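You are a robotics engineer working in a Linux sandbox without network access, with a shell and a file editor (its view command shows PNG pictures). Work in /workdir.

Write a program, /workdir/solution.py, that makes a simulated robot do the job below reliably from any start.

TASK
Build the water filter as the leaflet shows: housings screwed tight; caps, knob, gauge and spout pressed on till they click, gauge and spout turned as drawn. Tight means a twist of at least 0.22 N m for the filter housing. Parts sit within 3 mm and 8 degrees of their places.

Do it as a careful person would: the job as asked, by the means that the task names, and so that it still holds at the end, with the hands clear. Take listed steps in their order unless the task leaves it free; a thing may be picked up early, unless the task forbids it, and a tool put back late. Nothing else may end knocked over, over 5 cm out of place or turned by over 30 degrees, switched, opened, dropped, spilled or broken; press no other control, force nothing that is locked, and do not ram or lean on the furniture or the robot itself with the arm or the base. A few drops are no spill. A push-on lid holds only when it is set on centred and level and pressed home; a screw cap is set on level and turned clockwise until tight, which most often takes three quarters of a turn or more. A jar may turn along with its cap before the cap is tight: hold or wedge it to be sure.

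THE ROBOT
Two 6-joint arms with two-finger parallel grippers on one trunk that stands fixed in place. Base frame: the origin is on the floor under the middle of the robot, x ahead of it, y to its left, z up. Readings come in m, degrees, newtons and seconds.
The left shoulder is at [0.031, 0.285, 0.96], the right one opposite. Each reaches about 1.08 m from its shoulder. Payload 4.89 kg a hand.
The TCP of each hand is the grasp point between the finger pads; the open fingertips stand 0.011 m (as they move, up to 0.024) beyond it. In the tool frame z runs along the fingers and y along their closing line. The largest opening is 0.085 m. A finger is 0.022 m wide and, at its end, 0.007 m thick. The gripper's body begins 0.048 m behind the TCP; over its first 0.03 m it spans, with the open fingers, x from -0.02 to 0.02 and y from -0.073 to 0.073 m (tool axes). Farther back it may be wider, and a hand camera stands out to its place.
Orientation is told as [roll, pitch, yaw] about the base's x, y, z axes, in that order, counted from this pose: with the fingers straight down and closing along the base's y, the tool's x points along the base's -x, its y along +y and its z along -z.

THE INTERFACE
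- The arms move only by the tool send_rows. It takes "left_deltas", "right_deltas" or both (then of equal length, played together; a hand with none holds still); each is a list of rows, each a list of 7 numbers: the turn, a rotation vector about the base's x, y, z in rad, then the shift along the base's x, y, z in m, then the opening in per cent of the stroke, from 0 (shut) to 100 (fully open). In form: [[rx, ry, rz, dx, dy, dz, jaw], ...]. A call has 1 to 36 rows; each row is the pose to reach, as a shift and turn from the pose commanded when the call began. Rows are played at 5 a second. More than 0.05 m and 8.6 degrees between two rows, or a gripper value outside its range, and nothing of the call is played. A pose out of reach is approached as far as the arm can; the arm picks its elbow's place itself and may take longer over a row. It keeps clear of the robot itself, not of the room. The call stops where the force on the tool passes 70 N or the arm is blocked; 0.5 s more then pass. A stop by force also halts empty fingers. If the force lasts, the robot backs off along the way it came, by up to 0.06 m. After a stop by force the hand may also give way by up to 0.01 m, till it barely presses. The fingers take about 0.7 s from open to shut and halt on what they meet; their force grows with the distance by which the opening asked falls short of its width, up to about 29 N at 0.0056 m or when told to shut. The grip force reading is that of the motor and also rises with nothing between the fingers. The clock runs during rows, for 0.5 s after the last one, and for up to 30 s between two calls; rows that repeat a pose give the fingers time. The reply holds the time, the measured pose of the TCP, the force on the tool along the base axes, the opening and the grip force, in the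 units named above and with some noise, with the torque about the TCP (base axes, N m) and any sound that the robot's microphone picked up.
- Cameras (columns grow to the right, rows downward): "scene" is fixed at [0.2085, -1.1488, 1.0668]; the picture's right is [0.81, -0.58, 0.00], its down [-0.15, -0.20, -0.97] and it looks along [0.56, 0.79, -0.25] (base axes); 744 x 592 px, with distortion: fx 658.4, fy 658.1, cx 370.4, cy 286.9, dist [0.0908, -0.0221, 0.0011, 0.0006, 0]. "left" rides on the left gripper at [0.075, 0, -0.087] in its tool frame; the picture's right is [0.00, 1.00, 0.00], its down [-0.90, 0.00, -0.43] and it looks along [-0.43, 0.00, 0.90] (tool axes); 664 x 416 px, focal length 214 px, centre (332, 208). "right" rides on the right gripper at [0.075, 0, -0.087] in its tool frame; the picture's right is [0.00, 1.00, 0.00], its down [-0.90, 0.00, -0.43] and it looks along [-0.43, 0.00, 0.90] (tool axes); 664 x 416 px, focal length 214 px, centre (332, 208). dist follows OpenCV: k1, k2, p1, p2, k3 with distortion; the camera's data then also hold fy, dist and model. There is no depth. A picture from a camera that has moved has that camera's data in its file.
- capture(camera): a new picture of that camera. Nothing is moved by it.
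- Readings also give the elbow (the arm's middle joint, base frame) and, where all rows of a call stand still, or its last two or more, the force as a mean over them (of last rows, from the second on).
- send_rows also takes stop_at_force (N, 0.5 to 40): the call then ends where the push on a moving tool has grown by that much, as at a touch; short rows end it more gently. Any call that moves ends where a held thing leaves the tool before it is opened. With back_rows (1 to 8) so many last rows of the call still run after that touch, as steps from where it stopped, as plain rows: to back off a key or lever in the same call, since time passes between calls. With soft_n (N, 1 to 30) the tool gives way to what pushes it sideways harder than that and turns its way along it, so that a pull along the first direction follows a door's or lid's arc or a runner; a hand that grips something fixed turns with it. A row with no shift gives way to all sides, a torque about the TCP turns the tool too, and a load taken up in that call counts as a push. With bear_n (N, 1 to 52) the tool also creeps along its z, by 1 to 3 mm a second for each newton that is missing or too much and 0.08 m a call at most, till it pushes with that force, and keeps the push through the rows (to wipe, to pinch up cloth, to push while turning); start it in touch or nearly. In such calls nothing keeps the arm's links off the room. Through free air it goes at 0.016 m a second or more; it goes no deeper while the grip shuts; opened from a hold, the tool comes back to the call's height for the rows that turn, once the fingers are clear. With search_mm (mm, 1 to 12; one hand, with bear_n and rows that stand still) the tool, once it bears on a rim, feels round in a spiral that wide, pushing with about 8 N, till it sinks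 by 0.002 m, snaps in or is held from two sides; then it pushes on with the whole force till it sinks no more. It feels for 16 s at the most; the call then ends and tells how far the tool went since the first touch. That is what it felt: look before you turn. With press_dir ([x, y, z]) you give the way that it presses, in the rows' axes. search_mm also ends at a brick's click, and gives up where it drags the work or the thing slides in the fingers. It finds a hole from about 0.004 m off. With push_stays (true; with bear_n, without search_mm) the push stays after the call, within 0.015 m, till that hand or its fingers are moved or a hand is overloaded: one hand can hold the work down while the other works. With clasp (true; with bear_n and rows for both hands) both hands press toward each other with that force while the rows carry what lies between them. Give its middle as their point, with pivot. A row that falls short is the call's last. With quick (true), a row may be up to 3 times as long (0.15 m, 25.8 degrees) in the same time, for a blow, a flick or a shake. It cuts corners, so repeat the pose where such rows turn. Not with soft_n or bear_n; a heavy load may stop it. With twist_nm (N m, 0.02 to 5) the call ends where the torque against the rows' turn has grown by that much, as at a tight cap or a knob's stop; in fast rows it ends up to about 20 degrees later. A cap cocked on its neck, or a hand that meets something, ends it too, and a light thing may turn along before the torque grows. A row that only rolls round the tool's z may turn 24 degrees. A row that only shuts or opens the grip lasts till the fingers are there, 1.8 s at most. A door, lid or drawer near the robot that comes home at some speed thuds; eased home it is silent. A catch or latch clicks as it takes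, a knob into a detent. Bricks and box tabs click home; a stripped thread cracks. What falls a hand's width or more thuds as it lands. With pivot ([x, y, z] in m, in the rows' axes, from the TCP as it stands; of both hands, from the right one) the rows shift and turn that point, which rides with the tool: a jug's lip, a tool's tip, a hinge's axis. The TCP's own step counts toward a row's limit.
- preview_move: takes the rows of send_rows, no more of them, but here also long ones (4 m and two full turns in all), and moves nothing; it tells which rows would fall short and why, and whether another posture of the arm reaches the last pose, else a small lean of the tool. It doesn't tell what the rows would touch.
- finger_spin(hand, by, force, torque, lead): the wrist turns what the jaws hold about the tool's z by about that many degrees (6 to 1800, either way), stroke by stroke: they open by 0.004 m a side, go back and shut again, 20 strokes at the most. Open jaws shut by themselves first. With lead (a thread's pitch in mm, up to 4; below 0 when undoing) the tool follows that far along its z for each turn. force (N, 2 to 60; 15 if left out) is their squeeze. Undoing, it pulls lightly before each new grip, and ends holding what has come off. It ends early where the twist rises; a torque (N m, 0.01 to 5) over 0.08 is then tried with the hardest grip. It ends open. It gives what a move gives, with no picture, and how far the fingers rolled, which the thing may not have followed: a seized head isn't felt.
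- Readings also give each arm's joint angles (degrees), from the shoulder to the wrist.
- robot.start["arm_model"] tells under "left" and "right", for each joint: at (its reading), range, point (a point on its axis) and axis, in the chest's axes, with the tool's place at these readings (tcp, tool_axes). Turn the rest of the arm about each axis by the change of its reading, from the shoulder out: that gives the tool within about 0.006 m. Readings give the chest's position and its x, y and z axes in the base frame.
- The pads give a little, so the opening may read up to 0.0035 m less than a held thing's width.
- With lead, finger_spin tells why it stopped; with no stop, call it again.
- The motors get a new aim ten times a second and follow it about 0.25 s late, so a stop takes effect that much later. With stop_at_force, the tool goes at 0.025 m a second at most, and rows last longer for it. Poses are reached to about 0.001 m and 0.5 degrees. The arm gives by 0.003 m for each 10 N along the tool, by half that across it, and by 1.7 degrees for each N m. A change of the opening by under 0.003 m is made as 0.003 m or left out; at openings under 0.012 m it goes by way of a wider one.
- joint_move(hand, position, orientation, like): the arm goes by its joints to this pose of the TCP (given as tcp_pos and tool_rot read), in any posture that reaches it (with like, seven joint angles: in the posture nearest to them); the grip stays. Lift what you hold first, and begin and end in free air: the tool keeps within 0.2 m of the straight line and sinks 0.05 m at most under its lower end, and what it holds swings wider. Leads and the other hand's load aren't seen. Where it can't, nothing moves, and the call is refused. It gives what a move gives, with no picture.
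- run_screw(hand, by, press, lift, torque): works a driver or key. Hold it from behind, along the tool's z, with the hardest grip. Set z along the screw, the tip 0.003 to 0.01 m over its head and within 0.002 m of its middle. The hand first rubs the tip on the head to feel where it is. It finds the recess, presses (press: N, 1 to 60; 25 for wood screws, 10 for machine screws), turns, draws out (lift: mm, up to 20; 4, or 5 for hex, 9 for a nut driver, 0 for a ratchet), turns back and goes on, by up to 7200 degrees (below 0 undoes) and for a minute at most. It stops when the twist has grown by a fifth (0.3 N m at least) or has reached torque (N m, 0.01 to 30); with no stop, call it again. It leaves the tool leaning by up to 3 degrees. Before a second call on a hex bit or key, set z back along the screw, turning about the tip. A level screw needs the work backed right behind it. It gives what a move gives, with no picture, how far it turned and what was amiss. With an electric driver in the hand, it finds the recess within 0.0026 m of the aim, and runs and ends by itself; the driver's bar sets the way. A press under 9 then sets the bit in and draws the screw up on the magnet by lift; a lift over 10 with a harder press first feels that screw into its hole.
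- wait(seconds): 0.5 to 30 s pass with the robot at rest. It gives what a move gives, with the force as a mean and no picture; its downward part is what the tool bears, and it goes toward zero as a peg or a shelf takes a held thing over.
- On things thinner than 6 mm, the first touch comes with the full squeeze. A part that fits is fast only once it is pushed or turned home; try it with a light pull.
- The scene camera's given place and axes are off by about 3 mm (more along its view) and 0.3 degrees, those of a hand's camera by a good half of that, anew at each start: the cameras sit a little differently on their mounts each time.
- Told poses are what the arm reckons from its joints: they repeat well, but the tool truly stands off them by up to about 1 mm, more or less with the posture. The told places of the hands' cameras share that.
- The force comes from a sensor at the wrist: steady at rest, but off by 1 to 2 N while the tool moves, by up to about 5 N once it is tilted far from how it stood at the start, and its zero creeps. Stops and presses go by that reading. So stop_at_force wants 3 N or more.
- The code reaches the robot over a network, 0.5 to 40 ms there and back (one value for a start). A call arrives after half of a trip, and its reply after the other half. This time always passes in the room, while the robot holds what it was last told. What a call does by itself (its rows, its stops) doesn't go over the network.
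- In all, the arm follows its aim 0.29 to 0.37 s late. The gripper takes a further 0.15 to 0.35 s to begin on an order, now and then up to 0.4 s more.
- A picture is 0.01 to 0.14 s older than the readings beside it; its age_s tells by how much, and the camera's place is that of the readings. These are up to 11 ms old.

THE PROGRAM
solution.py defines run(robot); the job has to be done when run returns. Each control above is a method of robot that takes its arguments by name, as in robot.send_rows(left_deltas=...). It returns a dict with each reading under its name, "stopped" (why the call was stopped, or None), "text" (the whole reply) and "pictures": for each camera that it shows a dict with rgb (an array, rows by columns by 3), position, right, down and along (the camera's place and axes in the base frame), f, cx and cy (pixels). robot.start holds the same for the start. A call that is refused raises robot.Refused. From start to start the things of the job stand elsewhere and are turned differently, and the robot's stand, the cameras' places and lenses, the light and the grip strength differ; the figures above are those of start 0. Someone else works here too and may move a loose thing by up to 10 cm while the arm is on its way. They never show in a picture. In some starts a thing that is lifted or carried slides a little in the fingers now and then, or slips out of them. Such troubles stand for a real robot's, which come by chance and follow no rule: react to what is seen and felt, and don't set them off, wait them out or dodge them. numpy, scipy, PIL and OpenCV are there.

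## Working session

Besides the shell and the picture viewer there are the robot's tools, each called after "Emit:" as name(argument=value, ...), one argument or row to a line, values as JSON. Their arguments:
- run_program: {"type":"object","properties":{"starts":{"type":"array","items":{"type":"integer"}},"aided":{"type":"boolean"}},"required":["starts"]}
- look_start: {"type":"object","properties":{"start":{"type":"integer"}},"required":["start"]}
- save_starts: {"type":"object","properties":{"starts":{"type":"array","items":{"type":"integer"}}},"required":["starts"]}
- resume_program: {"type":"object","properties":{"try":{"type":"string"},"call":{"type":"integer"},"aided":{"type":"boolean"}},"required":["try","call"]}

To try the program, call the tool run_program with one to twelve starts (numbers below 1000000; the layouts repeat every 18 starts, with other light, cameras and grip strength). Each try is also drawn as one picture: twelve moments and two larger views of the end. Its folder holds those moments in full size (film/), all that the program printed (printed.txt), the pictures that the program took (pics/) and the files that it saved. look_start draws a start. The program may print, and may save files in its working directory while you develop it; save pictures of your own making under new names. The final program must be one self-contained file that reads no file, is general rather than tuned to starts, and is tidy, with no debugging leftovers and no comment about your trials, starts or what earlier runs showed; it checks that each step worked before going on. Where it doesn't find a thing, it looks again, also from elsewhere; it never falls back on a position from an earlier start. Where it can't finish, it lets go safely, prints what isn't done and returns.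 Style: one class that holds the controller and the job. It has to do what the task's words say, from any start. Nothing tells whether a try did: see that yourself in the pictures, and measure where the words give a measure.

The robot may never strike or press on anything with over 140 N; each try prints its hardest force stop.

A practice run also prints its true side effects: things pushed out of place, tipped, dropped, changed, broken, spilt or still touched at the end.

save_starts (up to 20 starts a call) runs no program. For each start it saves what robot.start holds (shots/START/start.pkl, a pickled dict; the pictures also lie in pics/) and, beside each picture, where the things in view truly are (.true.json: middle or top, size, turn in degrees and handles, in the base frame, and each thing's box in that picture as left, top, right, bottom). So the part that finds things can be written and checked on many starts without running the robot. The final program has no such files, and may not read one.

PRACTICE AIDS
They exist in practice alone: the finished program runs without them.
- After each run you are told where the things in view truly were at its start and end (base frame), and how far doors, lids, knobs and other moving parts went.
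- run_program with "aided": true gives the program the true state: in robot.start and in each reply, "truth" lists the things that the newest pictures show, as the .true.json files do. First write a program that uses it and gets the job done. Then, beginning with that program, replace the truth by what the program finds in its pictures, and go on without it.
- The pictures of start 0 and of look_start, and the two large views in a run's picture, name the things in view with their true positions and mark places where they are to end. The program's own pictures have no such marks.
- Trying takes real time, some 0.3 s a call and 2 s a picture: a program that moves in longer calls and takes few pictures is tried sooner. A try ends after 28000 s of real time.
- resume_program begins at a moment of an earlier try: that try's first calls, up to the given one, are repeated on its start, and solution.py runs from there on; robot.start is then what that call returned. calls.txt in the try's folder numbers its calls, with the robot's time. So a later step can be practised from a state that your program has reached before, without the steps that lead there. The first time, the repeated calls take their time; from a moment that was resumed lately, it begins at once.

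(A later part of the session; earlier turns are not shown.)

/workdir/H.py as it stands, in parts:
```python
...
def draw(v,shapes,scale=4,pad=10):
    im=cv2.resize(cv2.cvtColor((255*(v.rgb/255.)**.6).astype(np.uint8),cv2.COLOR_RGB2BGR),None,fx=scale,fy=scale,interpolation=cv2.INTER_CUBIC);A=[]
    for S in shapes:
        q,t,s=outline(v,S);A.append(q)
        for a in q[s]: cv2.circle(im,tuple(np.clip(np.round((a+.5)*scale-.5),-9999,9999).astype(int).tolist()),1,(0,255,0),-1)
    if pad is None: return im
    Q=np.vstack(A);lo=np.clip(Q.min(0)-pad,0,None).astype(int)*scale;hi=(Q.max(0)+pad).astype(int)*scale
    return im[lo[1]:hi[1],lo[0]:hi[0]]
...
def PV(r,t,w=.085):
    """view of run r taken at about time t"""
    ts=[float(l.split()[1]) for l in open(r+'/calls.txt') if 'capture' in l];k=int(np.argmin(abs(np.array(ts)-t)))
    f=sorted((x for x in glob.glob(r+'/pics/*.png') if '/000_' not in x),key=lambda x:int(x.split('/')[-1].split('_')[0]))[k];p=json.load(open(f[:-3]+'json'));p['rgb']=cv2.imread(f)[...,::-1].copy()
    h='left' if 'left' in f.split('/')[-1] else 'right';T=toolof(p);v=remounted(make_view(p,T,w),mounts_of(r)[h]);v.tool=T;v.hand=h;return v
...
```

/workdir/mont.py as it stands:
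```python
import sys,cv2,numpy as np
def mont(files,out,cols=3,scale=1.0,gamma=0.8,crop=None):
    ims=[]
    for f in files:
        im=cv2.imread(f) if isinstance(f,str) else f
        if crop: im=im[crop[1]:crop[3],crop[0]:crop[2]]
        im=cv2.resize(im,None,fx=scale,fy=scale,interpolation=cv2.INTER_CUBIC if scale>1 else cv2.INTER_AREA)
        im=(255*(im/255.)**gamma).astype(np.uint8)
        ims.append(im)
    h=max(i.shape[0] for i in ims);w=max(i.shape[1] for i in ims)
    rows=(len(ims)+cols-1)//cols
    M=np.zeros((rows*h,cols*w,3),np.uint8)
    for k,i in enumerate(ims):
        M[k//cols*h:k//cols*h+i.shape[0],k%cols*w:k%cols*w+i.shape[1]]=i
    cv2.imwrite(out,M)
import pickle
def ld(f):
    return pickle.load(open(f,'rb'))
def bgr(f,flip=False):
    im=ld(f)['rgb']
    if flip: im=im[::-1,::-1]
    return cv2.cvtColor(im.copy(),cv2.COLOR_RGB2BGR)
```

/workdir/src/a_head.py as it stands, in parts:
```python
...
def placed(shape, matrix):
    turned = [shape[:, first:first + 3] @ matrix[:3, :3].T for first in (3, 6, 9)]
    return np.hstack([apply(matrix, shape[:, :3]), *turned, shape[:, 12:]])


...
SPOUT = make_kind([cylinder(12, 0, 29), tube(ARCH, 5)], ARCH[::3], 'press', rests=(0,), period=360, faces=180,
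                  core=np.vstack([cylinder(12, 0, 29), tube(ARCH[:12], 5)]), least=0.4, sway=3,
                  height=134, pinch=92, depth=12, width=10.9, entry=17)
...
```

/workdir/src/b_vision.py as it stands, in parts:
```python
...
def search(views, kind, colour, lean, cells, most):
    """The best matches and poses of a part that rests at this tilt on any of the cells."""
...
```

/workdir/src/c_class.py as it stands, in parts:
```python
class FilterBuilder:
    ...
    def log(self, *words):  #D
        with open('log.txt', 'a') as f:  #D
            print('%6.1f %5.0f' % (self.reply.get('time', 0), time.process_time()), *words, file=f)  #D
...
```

View /workdir/m.png

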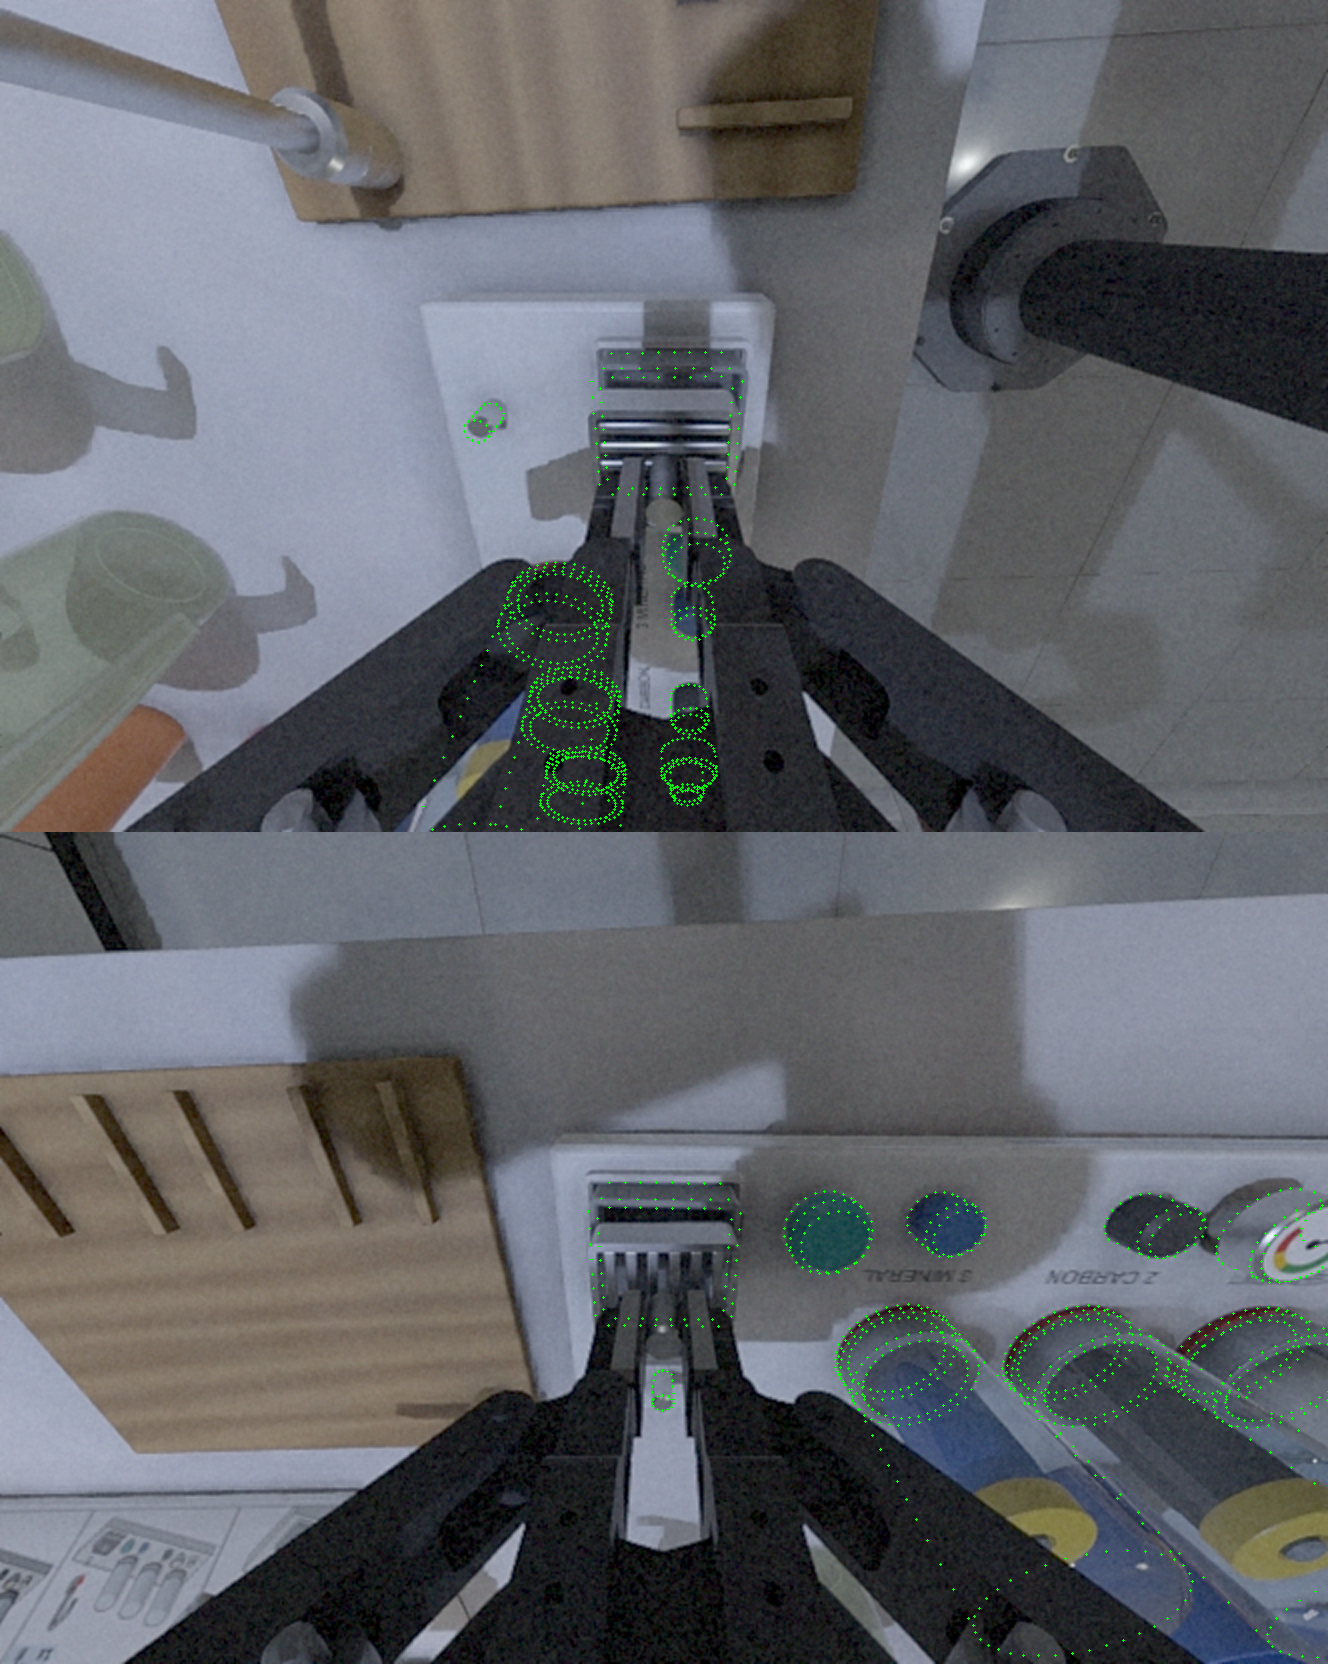

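```bash
cd /workdir && grep -A22 "== spout" runs/019_start13/log.txt | cut -c1-260 | head -24; echo; grep -A34 "== spout" runs/019_start16/log.txt | cut -c1-170 | head -34; echo; python3 - <<'E'
import glob,re,collections
D=collections.defaultdict(list)
for f in sorted(glob.glob('runs/019_*/log.txt')):
    for l in open(f):
        if '== ' in l: n=l.split('== ')[1].strip().strip(' 123').split()[-1]
        m=re.search(r'(lowered|searched): short (\S+)',l)
        if m: D[n].append(('S' if m[1][0]=='s' else '')+m[2])
        m=re.search(r'pressed (\d+) short (\S+).*(True|False)',l)
        if m and (m[1]!='18' or m[3]=='False'): D[n].append('P'+m[1]+m[3][0])
for n in D: print(n,' '.join(D[n]))
E
```

```text
1203.2    47 == spout
1205.5    47    sight1 0.56 [ 851.5 -336.6  786. ] tilt 2.9 yaw -90.5 
1205.5    47    plan right cost 1.0 lean 0 yaw 89 -> 1 [  0.    0.  104.6] gaps 108 49
1210.0    47    sight2 0.57 [ 851.6 -336.6  786. ] tilt 3.0 yaw -90.8 
1217.5    47    width 0.0109 [1.1, -0.7, 0.0]
1226.3    47    slid: 0.30 against 0.14
1226.3    47    held 0.30 [ 819.4 -249.   814.6] tilt 0.6 yaw -179.3 
1226.3    47       in hand [ 8.3  1.  19.8] 0.5 deg
1226.3    47    base [-0.2  0.3] 0.34 [ 778.8 -114.7  736. ] tilt 0.0 yaw -89.3 err [-0.2 -0.7  0. ] yaw -89 tilt 0
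1228.2    47    held 0.28 [ 826.5 -249.6  834.2] tilt 0.2 yaw -179.3 
1228.2    47       in hand [-0.3  0.2  0.1] 0.1 deg
1228.2    47    base [-0.  -0.2] 0.35 [ 778.8 -114.9  736. ] tilt 0.0 yaw -89.3 err [-0.2 -0.9  0. ] yaw -89 tilt 0
1232.5    48    lowered: short -2.5 [-0.4, -1.1, 3.3]
1234.8    48    pressed 18 short -2.6 [-1.5, -1.3, 18.9] False
1237.1    48    pressed 26 short -2.7 [-1.1, -1.5, 25.4] False
1239.4    48    pressed 34 short -8.3 [2.2, -2.2, 27.0] False
1241.2    48    off by 0.015315982264653456 0.9545294837490379 time: 1241.2
left_tcp_pos: [0.4504, 0.4796, 0.9995]
left_tool_rot: [-0.2, 0.0, -0.1]
left_force: [0.5, 0.7, 0.0]
left_wrist_torque: [-0.1, 0.07, 0.0]
left_gripper_width: 0.0853
left_grip_force: 0.0
--

1711.9   121 == spout
1715.0   121    sight1 0.53 [ 852.2 -335.3  786. ] tilt 2.9 yaw -90.6 
1715.0   121    plan right cost 1.0 lean 0 yaw 89 -> 4 [  0.    0.  104.6] gaps 85 51
1719.6   121    sight2 0.51 [ 851.9 -335.6  786. ] tilt 2.3 yaw -89.9 
1727.3   121    width 0.0109 [-0.4, 0.6, 0.9]
1736.0   122    held 0.13 [ 864.6 -243.3  833.6] tilt 0.5 yaw -176.0 
1736.0   122       in hand [-0.4 -0.   0.1] 0.5 deg
1736.0   122    base [-0.3 -0.5] 0.35 [ 810.8 -112.2  736. ] tilt 0.0 yaw -86.1 err [-1.2 -0.2  0. ] yaw -86 tilt 0
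1739.3   122    * None stopped in row 7 (right hand): the force on the tool changed by as muc
1739.3   122    lowered: short 15.5 [-0.1, -0.2, -0.1]
1757.4   122    searched: short 0.1 [4.4, 11.0, 7.6]
1759.7   122    * snap None
1759.7   122    pressed 18 short -1.2 [1.3, 16.3, 16.9] True
1766.1   122    confirm 0.10 [ 866.  -245.2  805. ] tilt 0.5 yaw -177.6 
1768.6   122    confirm 0.19 [ 865.2 -246.2  805.1] tilt 0.8 yaw -177.0 
1772.5   122    confirm 0.19 [ 864.  -244.9  805.1] tilt 0.2 yaw -177.3 
1776.3   122    confirm 0.29 [ 866.  -247.9  804.3] tilt 0.6 yaw -179.0 
1776.3   122 SETBACK it is not seen in its place
1776.3   122 == spout
1778.7   122    sight1 0.39 [ 864.4 -249.3  805. ] tilt 0.6 yaw -177.4 
1778.7   122    plan right cost 0.1 lean 0 yaw 3 -> 4 [  0.    0.  104.6] gaps 53 51
1780.5   122    sight2 0.40 [ 864.7 -249.2  805. ] tilt 0.6 yaw -177.3 
1788.2   123    width 0.0109 [0.0, -0.7, 1.5]
1789.7   123    * pop None
1793.2   123    held 0.11 [ 866.  -244.2  833.5] tilt 0.2 yaw -176.3 
1793.2   123       in hand [0.3 0.  0.2] 0.3 deg
1793.2   123    base [-0.1 -0.8] 0.09 [ 810.6 -113.   736. ] tilt 0.0 yaw -86.1 err [-4.4 10.   0. ] yaw -87 tilt 0
1793.2   123 SETBACK the base is not where it was
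1799.8   125    held 0.18 [ 852.  -381.9  815. ] tilt 0.4 yaw 179.8 
1799.8   125       in hand [-0.4 -0.1 -0.1] 0.1 deg
1804.9   125    * None stopped in row 16 (right hand): the force on the tool changed by as mu
1808.3   125 == spout
1810.3   125    sight1 0.24 [ 837.5 -381.4  778. ] tilt 13.9 yaw -177.5 
1849.2   257    search spout [0.4]

seal -3.6 -4.2 -4.7 -4.5 -5.9 -5.7 -6.2 -5.4 -5.2 -5.4 -5.6 -6.1 -5.0 -4.1 -4.7 -5.1 -5.7 -4.8 -4.4 -4.2 -3.8 -0.4 -4.7 -4.8 -6.3 -5.9 -5.7 -5.6 -5.9 -5.1 -5.7 -5.7 -4.2
cartridge 0.3 -0.0 -0.0 -0.1 -0.1 -0.5 0.1 -0.6 0.0 0.3 0.1 -0.1 0.6 -0.1 -0.1 0.1 -0.5 -0.3 0.2 -0.1 -0.1 22.5 S0.7 -0.2 21.4 S0.0 0.2 -0.2 -0.3 0.0 -0.2 -0.1 0.4 -0.1 -0.3
ring 0.1 -0.2 0.3 0.0 0.1 -0.1 -0.5 0.3 -0.1 0.1 -0.2 -0.1 -0.2 -0.3 0.3 0.0 0.5 -0.4 0.0 0.0 -0.1 0.4 0.6 -0.1 0.1 0.5 0.3 0.3 -0.1 0.2 0.4 -0.1 -0.1
housing 0.7 0.7 1.1 -0.1 0.4 0.6 0.3 0.2 0.3 0.2 0.6 -0.0 -0.2 0.5 1.0 -0.4 0.8 0.4 0.5 0.5 0.4 1.2 0.8 0.8 0.4 0.5 1.1 0.2 0.5 1.0 0.4 0.3 0.2
cap 1.7 1.8 1.1 1.2 1.1 8.7 S-0.0 1.7 1.4 1.5 1.2 1.5 8.1 S-0.3 1.3 9.2 S-0.1 9.0 S-0.1 0.8 1.3 4.4 P18F P26F P34F 9.7 S9.4 10.0 S9.5 9.9 S9.6 6.8 S4.3 P18F P26F P34F 1.1 0.8 1.4 0.8 0.9 1.0 1.3 1.0 5.4 P18F P26T 9.2 S-0.4 1.4 1.2 1.3 1.8 9.2 S1.3 8.5 S-0.1
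gauge 9.1 S1.9 1.2 P18F P26T 9.5 S1.1 P18F P26T 8.6 S1.3 9.2 S1.4 1.4 P18F P26T 1.5 8.1 S0.9 8.7 S1.0 1.6 P18F P26T 9.0 S1.7
knob 1.0 9.3 S1.2 0.8 P18F P26T 1.1 1.1 P18F P26T 1.2 0.8 8.1 S0.8 9.1 S1.0 9.1 S0.7 1.4
tray 0.5 -0.5 4.3 S-0.6 0.4 0.1 -0.1 4.8 S-0.3 -0.0 -0.6 -0.7 4.6 S-0.6
grid 1.3 1.3 13.8 S0.8 1.7 1.2 1.2 0.7 0.9 1.0 1.1 19.0 S8.4 -3.7
spout 15.3 S-0.6 0.7 0.9 P18F P26T -2.5 P18F P26F P34F 0.9 P18F P26T 15.5 S0.1 0.9 0.8 0.7 1.1
```

```bash
cd /workdir && python3 - <<'E'
from H import *
ims=[]
for r,t in (('13','1226.3'),('13','1228.2'),('16','1736.0'),('16','1776.3')):
    r='runs/019_start'+r
    k=ld(f'{r}/k_{t}.pkl');v=PV(r,float(t),k['width']);p=k['parts'][-1]
    P=k['tool']@inv(p['grip']) if k['held'] else p['pose']
    ims.append(cv2.resize(draw(v,[placed(SPOUT.shape,P)],2,None),None,fx=.7,fy=.7,interpolation=cv2.INTER_AREA))
cv2.imwrite('m.png',np.vstack([np.hstack(ims[:2]),np.hstack(ims[2:])]))
E
grep -h -A9 "== spout" runs/019_start{0,1,2,3,5,11,15,17}/log.txt | grep "plan\|held" | cut -c1-110
```

```text
1177.7    47    plan right cost 1.0 lean 0 yaw 94 -> -3 [  0.    0.  104.6] gaps 100 49
1199.2    48    held 0.11 [ 808.8 -228.3  834.8] tilt 0.4 yaw 177.4 
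1104.0    47    plan right cost 1.0 lean 0 yaw 90 -> -3 [  0.    0.  104.6] gaps 114 48
1124.0    47    held 0.14 [ 728.1 -292.2  834.1] tilt 0.5 yaw 177.4 
1257.1    64    plan right cost 1.0 lean 0 yaw 90 -> -2 [  0.    0.  104.6] gaps 1000 48
1277.9    64    held 0.20 [ 904.1 -239.1  833.2] tilt 0.5 yaw 178.1 
1079.1    42    plan right cost 0.9 lean 0 yaw 88 -> -0 [  0.    0.  104.6] gaps 1000 48
1099.0    43    held 0.10 [ 804.5 -183.7  834.5] tilt 0.3 yaw 179.9 
1080.1    42    plan right cost 1.0 lean 0 yaw 90 -> 3 [  0.    0.  104.6] gaps 1000 48
1100.6    43    held 0.17 [ 759.9 -229.7  833.5] tilt 0.3 yaw -177.1 
1190.6    43    plan right cost 1.0 lean 0 yaw 90 -> 5 [  0.    0.  104.6] gaps 108 48
1211.4    44    held 0.12 [ 778.1 -285.3  827.4] tilt 0.4 yaw -174.9 
1209.1    70    plan right cost 1.0 lean 0 yaw 90 -> 1 [  0.    0.  104.6] gaps 82 50
1229.3    71    held 0.17 [ 784.9 -293.1  834. ] tilt 0.7 yaw -178.5 
1086.5    43    plan right cost 0.9 lean 0 yaw 89 -> -0 [  0.    0.  104.6] gaps 1000 49
1107.1    43    held 0.07 [ 745.  -147.5  833.8] tilt 0.6 yaw 179.2 
```

View /workdir/m.png

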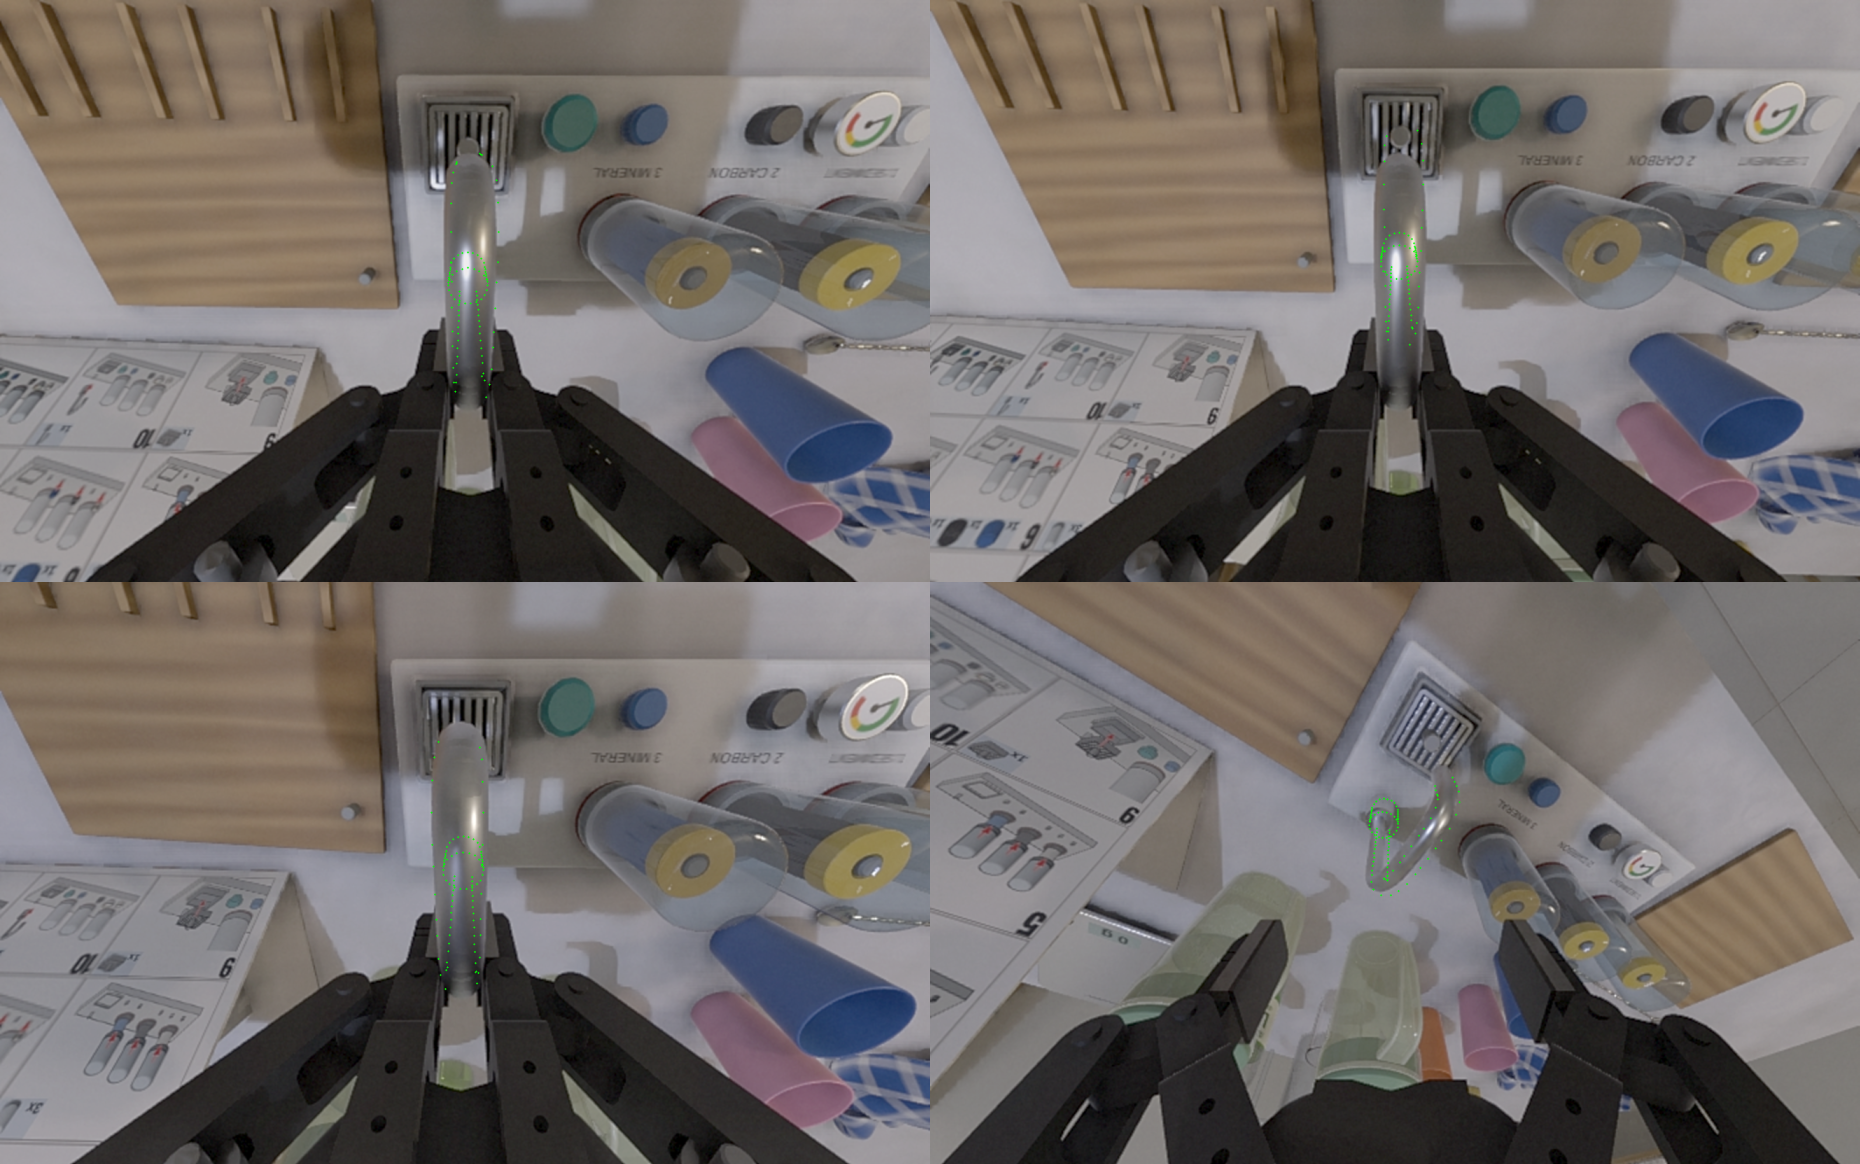

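```bash
cd /workdir && python3 - <<'E'
from H import *
f=sorted(glob.glob('shots/*/start.pkl'))[0]
s=ld(f)
for j in s['arm_model']['right']['joints'] if isinstance(s['arm_model']['right'],dict) and 'joints' in s['arm_model']['right'] else [s['arm_model']['right']]: print(j)
E
grep -h -A2 "slid:" runs/01[6-9]_*/log.txt | grep -v "^--" | cut -c1-120 | awk 'NR%3==1{a=$0} NR%3==2{b=$0} NR%3==0{print substr(a,13), substr(b,44), substr($0,20)}' | head -40
```

```text
{'at': [4.09, -4.61, 0.0, 106.18, 101.7, 90.0, 4.1], 'range': [[-170.0, 170.0], [-95.0, 112.0], [0.0, 0.0], [2.0, 164.0], [-66.0, 273.0], [-170.0, 170.0], [-175.0, 175.0]], 'point': [[0.06, -0.42, 0.0], [0.0502, -0.2824, 0.0], [0.0502, -0.2824, 0.0], [0.0254, -0.4155, 0.4236], [0.4085, -0.3881, 0.345], [0.3994, -0.2614, 0.345], [0.4994, -0.2542, 0.2452]], 'axis': [[0.0, 0.0, 1.0], [-0.0713, 0.9975, 0.0], [0.0, 0.0, 0.0], [-0.0713, 0.9975, 0.0], [0.0713, -0.9975, 0.0], [-0.9974, -0.0713, -0.0023], [0.0023, 0.0001, -1.0]], 'slides': [False, False, False, False, False, False, False], 'tcp': [0.4997, -0.2542, 0.1032], 'tool_axes': [[-1.0, 0.0001, -0.0023], [0.0001, 1.0, 0.0001], [0.0023, 0.0001, -1.0]]}
    slid: 0.51 against 0.17 2] tilt 0.9 yaw -3.1 err [ 1.9  1.4 -1.8] yaw 178 tilt 1 in hand [-0.3  0.3  9.5] 1.3 deg
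    slid: 0.57 against 0.45 15.9] tilt 0.9 yaw -3.1 err [ 1.2  2.1 -0.1] yaw -150 tilt 0 in hand [1.  0.2 2.8] 0.6 deg
    slid: 0.49 against 0.37 71.1] tilt 29.9 yaw 11.4  in hand [-7.5 -0.1  1.1] 30.0 deg
    slid: 0.37 against 0.23 78.7] tilt 30.3 yaw 4.7  in hand [-8.7  0.  -5.6] 29.9 deg
    slid: 0.61 against 0.47 47.4] tilt 37.9 yaw -1.6  in hand [-7.1  0.1  1.7] 15.4 deg
    slid: 0.39 against 0.15 77.6] tilt 29.9 yaw -12.3  in hand [-8.5  0.  -5.3] 29.8 deg
    slid: 0.69 against 0.31 3] tilt 15.1 yaw 58.4 err [0.3 0.2 0.3] yaw -7 tilt 10 in hand [ 3.2 -0.  -4. ] 14.8 deg
    slid: 0.68 against 0.25 8] tilt 5.8 yaw 107.5 err [ 1.7  0.5 -2.2] yaw 34 tilt 9 in hand [4.1 0.1 4.9] 5.8 deg
    slid: 0.12 against 0.01 27.4] tilt 0.4 yaw -174.9  in hand [6.4 0.4 6.9] 0.3 deg
    slid: 0.30 against 0.14 14.6] tilt 0.6 yaw -179.3  in hand [ 8.3  1.  19.8] 0.5 deg
    slid: 0.36 against 0.12 20.5] tilt 27.1 yaw -90.7  in hand [ 60.   -0.4 -16.5] 30.3 deg
    slid: 0.37 against 0.20 69.6] tilt 0.2 yaw -16.5  in hand [-6.6  0.2 -1.6] 0.1 deg
    slid: 0.37 against 0.12 32.7] tilt 0.1 yaw 0.0  in hand [5.  0.  2.1] 0.1 deg
    slid: 0.41 against 0.16 67.3] tilt 0.7 yaw 13.5  in hand [1.6 0.  1. ] 0.5 deg
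    slid: 0.32 against 0.21 64.4] tilt 0.2 yaw 53.3  in hand [-6.2  0.1  3.9] 0.0 deg
    slid: 0.49 against 0.31 38.2] tilt 30.1 yaw 0.4  in hand [-4.   0.2 -3.3] 30.1 deg
    slid: 0.60 against 0.02 63.5] tilt 0.8 yaw -86.1 err [-0.1 -0.   0.5] yaw -86 tilt 1 in hand [ 2.3 -0.   4.1] 0.8 deg
    slid: 0.40 against 0.32 4] tilt 0.2 yaw 40.0 err [ 3.4  3.  -5.6] yaw 113 tilt 0 in hand [-4.8  0.1  6. ] 0.2 deg
    slid: 0.40 against 0.21 7] tilt 0.6 yaw 87.9 err [  5.4  -1.4 -15.3] yaw 88 tilt 21 in hand [-7.   0.1 16.1] 0.9 deg
```

```bash
cd /workdir && grep -A75 -m1 "== blue cap" runs/019_start16/log.txt | grep -v "   base \[\|in hand \[.\{0,3\}0\." | cut -c1-170 | head -80
```

```text
1081.3    64 == blue cap
1090.5    64    sight1 0.72 [ 847.1 -593.7  718.6] tilt 180.0 yaw -0.0 
1090.5    80    rearrange 90 [ 0.792 -0.526  0.73 ] -90 13
1090.5    80    plan right cost 11.0 lean 135 yaw 30 -> 90 [15.6 -9.  -9.5] gaps 13 10
1108.6    80    sight2 0.76 [ 847.1 -593.7  718.6] tilt 180.0 yaw -0.0 
1113.8    80    width 0.0221 [1.2, 1.2, 1.0]
1123.3    80    held 0.48 [ 791.8 -533.4  746.5] tilt 89.9 yaw 90.1 
1127.1    80    * None stopped in row 10 (right hand): the force on the tool changed by as mu
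1130.1    80 == blue cap
1137.3    80    sight1 0.52 [ 798.5 -533.7  721.7] tilt 92.9 yaw 90.8 
1137.3    92    rearrange 90 [ 0.792 -0.526  0.73 ] -130 19
1137.3    92    plan right cost 14.2 lean 60 yaw 92 -> 50 [24.7 -9.  17.9] gaps 30 30
1154.5    93    sight2 0.35 [ 794.  -534.1  720.9] tilt 90.0 yaw 94.9 
1154.5    93 SETBACK it is no longer where it was
1157.1    93 == blue cap
1161.8    93    sight1 0.29 [ 801.5 -533.4  720.9] tilt 90.0 yaw 92.4 
1200.6    95    search blue cap [0.62]
1200.6    95    found blue cap 0.62 [ 793.3 -534.6  727.6] tilt 180.0 yaw -0.0 
1208.3    95    sight1 0.54 [ 802.9 -534.6  718.6] tilt 0.0 yaw 0.1 
1208.3    95    plan right cost 8.8 lean 0 yaw 0 -> -17 [ 0.   0.  35.9] gaps 29 10
1210.7    95    sight2 0.56 [ 802.2 -534.8  718.6] tilt 0.0 yaw 0.1 
1215.6    96    width 0.0168 [0.3, -0.4, 1.6]
1217.3    96 SETBACK the fingers did not close on it
1220.2    96 == blue cap
1222.1    96    sight1 0.50 [ 802.4 -534.5  718.6] tilt 0.0 yaw 0.1 
1222.1    96    plan right cost 8.8 lean 0 yaw 50 -> 33 [ 0.   0.  35.9] gaps 40 10
1225.4    96    sight2 0.50 [ 797.  -534.8  720.2] tilt 13.5 yaw 0.0 
1230.7    96    width 0.0256 [0.2, 0.0, 1.4]
1237.4    96    slid: 0.37 against 0.20
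1237.4    96    held 0.37 [ 775.5 -130.9  769.6] tilt 0.2 yaw -16.5 
1237.4    96       in hand [-6.6  0.2 -1.6] 0.1 deg
1238.9    96    held 0.32 [ 769.8 -136.   769.2] tilt 0.2 yaw -17.0 
1242.2    96    * None stopped in row 7 (right hand): the force on the tool changed by as muc
1242.2    96    lowered: short 4.4 [-0.4, 0.2, 2.6]
1244.5    96    pressed 18 short 3.7 [-6.0, 0.9, 17.6] False
1246.8    96    pressed 26 short 1.8 [-9.3, -1.1, 25.9] False
1249.1    96    pressed 34 short -9.5 [-11.0, -6.7, 33.0] False
1250.8    96    off by 0.01536769780104972 0.3729831656191912 time: 1250.8
left_tcp_pos: [0.45, 0.4798, 0.9998]
left_tool_rot: [0.0, -0.2, -0.1]
left_force: [-0.3, 0.4, 0.1]
left_wrist_torque: [-0.05, -0.06, 0.0]
left_gripper_width: 0.0851
left_grip_force: 0.1
left_joint angles: [-28.6, -13.5, 0.0, 123.1, 109.8, 89.9, -28.8]
left_elbow: [-0.023, 0.3658, 1.373]
1250.8    96 SETBACK the arm was held up on its way
1260.7    98    slid: 0.37 against 0.12
1260.7    98    held 0.37 [ 849.1 -613.6  732.7] tilt 0.1 yaw 0.0 
1260.7    98       in hand [5.  0.  2.1] 0.1 deg
1262.0    99    held 0.38 [ 851.3 -610.1  735.9] tilt 0.1 yaw 0.0 
1272.5    99 == blue cap
1275.4    99    sight1 0.51 [ 846.3 -616.5  718.6] tilt 0.0 yaw 0.0 
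1275.4    99    plan right cost 1.4 lean 5 yaw -50 -> -37 [-1.1  1.3 27.8] gaps 36 9
1278.7    99    sight2 0.58 [ 844.8 -618.   718.6] tilt 0.0 yaw 0.0 
1284.0    99    width 0.0216 [-0.2, -0.3, 1.8]
1294.4    99    slid: 0.41 against 0.16
1294.4   100    held 0.41 [ 769.2 -134.8  767.3] tilt 0.7 yaw 13.5 
1294.4   100       in hand [1.6 0.  1. ] 0.5 deg
1297.5   100    * None stopped in row 6 (right hand): the force on the tool changed by as muc
1297.5   100    lowered: short 9.7 [-0.1, -0.2, 2.7]
1314.8   100    searched: short 9.4 [0.0, 0.2, 9.3]
1319.4   100    held 0.41 [ 770.2 -134.8  768.6] tilt 0.6 yaw 13.3 
1322.5   100    * None stopped in row 6 (right hand): the force on the tool changed by as muc
1322.5   100    lowered: short 10.0 [0.6, -0.4, 3.0]
1339.8   100    searched: short 9.5 [1.1, -4.4, 9.5]
1344.5   100    held 0.41 [ 769.4 -135.5  768.4] tilt 0.3 yaw 13.3 
```

```bash
cd /workdir && python3 - <<'E'
from H import *
fs=sorted(glob.glob('runs/019_start16/d_*bluecap*.jpg'))
ims=[]
for f in fs:
    im=cv2.imread(f)[130:370,130:370].copy();cv2.putText(im,f.split('d_')[-1].replace('bluecap_','')[:-4],(3,15),0,.5,(0,255,255),1);ims.append(im)
while len(ims)%7: ims.append(0*ims[0])
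cv2.imwrite('m.png',np.vstack([np.hstack(ims[i:i+7]) for i in range(0,len(ims),7)]))
E
grep -A150 -m1 "== blue cap" runs/019_start16/log.txt | grep -v "   base \[\|in hand \[.\{0,3\}0\.\|^left_" | cut -c1-130 | sed -n 58,112p
```

```text
1339.8   100    searched: short 9.5 [1.1, -4.4, 9.5]
1344.5   100    held 0.41 [ 769.4 -135.5  768.4] tilt 0.3 yaw 13.3 
1347.5   100    * None stopped in row 6 (right hand): the force on the tool changed by as muc
1347.5   100    lowered: short 9.9 [-0.5, 0.0, 2.9]
1364.8   100    searched: short 9.6 [2.0, 2.9, 9.8]
1366.2   100 SETBACK it does not go home
1376.8   102    held 0.44 [ 844.8 -618.   736. ] tilt 0.8 yaw 0.4 
1380.8   102    * None stopped in row 11 (right hand): the force on the tool changed by as mu
1386.3   102 == blue cap
1389.2   102    sight1 0.52 [ 843.9 -616.   718.6] tilt 0.0 yaw -0.2 
1389.2   103    plan right cost 1.6 lean 5 yaw 90 -> 43 [-0.  -1.7 27.8] gaps 35 9
1394.0   103    sight2 0.65 [ 842.7 -615.   720.4] tilt 15.9 yaw 1.7 
1394.0   103 SETBACK it lies otherwise than it seemed
1396.7   103 == blue cap
1401.0   103    sight1 0.54 [ 844.  -615.9  718.6] tilt 0.0 yaw 0.5 
1401.0   103    plan right cost 1.7 lean 5 yaw -89 -> -37 [ 0.   1.7 27.8] gaps 35 9
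1405.7   103    sight2 0.57 [ 843.9 -615.8  718.6] tilt 0.0 yaw 0.5 
1410.9   103    width 0.0256 [-0.4, -0.2, 1.7]
1421.2   104    slid: 0.32 against 0.21
1421.2   104    held 0.32 [ 775.4 -139.1  764.4] tilt 0.2 yaw 53.3 
1421.2   104       in hand [-6.2  0.1  3.9] 0.0 deg
1422.7   104    held 0.32 [ 769.8 -135.6  769. ] tilt 0.2 yaw 53.3 
1425.9   104    * None stopped in row 7 (right hand): the force on the tool changed by as muc
1425.9   104    lowered: short 6.8 [-0.1, 0.6, 2.0]
1443.2   104    searched: short 4.3 [1.7, 2.8, 7.0]
1445.5   104    pressed 18 short -3.4 [-5.3, 8.4, 17.9] False
1447.8   104    pressed 26 short -5.4 [-5.5, 9.3, 25.2] False
1450.1   104    pressed 34 short -5.5 [-7.7, 8.0, 33.7] False
1451.6   104    off by 0.01859016361346056 0.3902150051911989 time: 1451.6
1451.6   104 SETBACK the arm was held up on its way
1462.0   106    slid: 0.49 against 0.31
1462.0   106    held 0.49 [ 844.8 -615.4  738.2] tilt 30.1 yaw 0.4 
1462.0   106       in hand [-4.   0.2 -3.3] 30.1 deg
1464.3   106    held 0.37 [ 843.5 -616.3  735.9] tilt 0.3 yaw 0.5 
1468.4   106    * None stopped in row 12 (right hand): the force on the tool changed by as mu
1474.0   106 == blue cap
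1478.5   107    sight1 0.52 [ 841.9 -613.5  718.6] tilt 0.0 yaw 0.4 
1478.5   107    plan right cost 1.6 lean 5 yaw 0 -> -37 [-1.7  0.  27.8] gaps 50 9
1480.7   107    sight2 0.58 [ 842.2 -613.2  718.6] tilt 0.0 yaw 0.4 
1485.9   107    width 0.0259 [0.2, 0.4, 1.1]
1492.0   107    * None stopped in row 9 (right hand): the held thing left the tool; the comma
1492.0   107 SETBACK it slipped out of the fingers
1493.8   107 == blue cap
1531.7   110    search blue cap [0.86]
1531.7   110    found blue cap 0.86 [ 692.5 -477.7  727.6] tilt 0.0 yaw -0.0 
1539.1   110    sight1 0.72 [ 692.5 -477.1  727.6] tilt 0.0 yaw -0.0 
1539.1   111    plan right cost 4.3 lean 5 yaw -90 -> -37 [ 0.   1.7 27.8] gaps 5 9
1544.6   111    sight2 0.78 [ 692.3 -477.2  727.6] tilt 0.0 yaw -0.0 
1549.7   112    width 0.0221 [-0.1, -0.3, 1.1]
1557.8   112    held 0.47 [ 770.  -134.6  768.7] tilt 0.4 yaw 53.3 
1559.0   112    held 0.46 [ 771.9 -138.3  768.7] tilt 0.1 yaw 53.8 
1562.5   112    * None stopped in row 8 (right hand): the force on the tool changed by as muc
1562.5   112    lowered: short 1.1 [0.3, 0.0, 1.6]
1564.8   112    * snap None
1564.8   112    pressed 18 short 0.2 [-3.4, -3.1, 16.8] True
```

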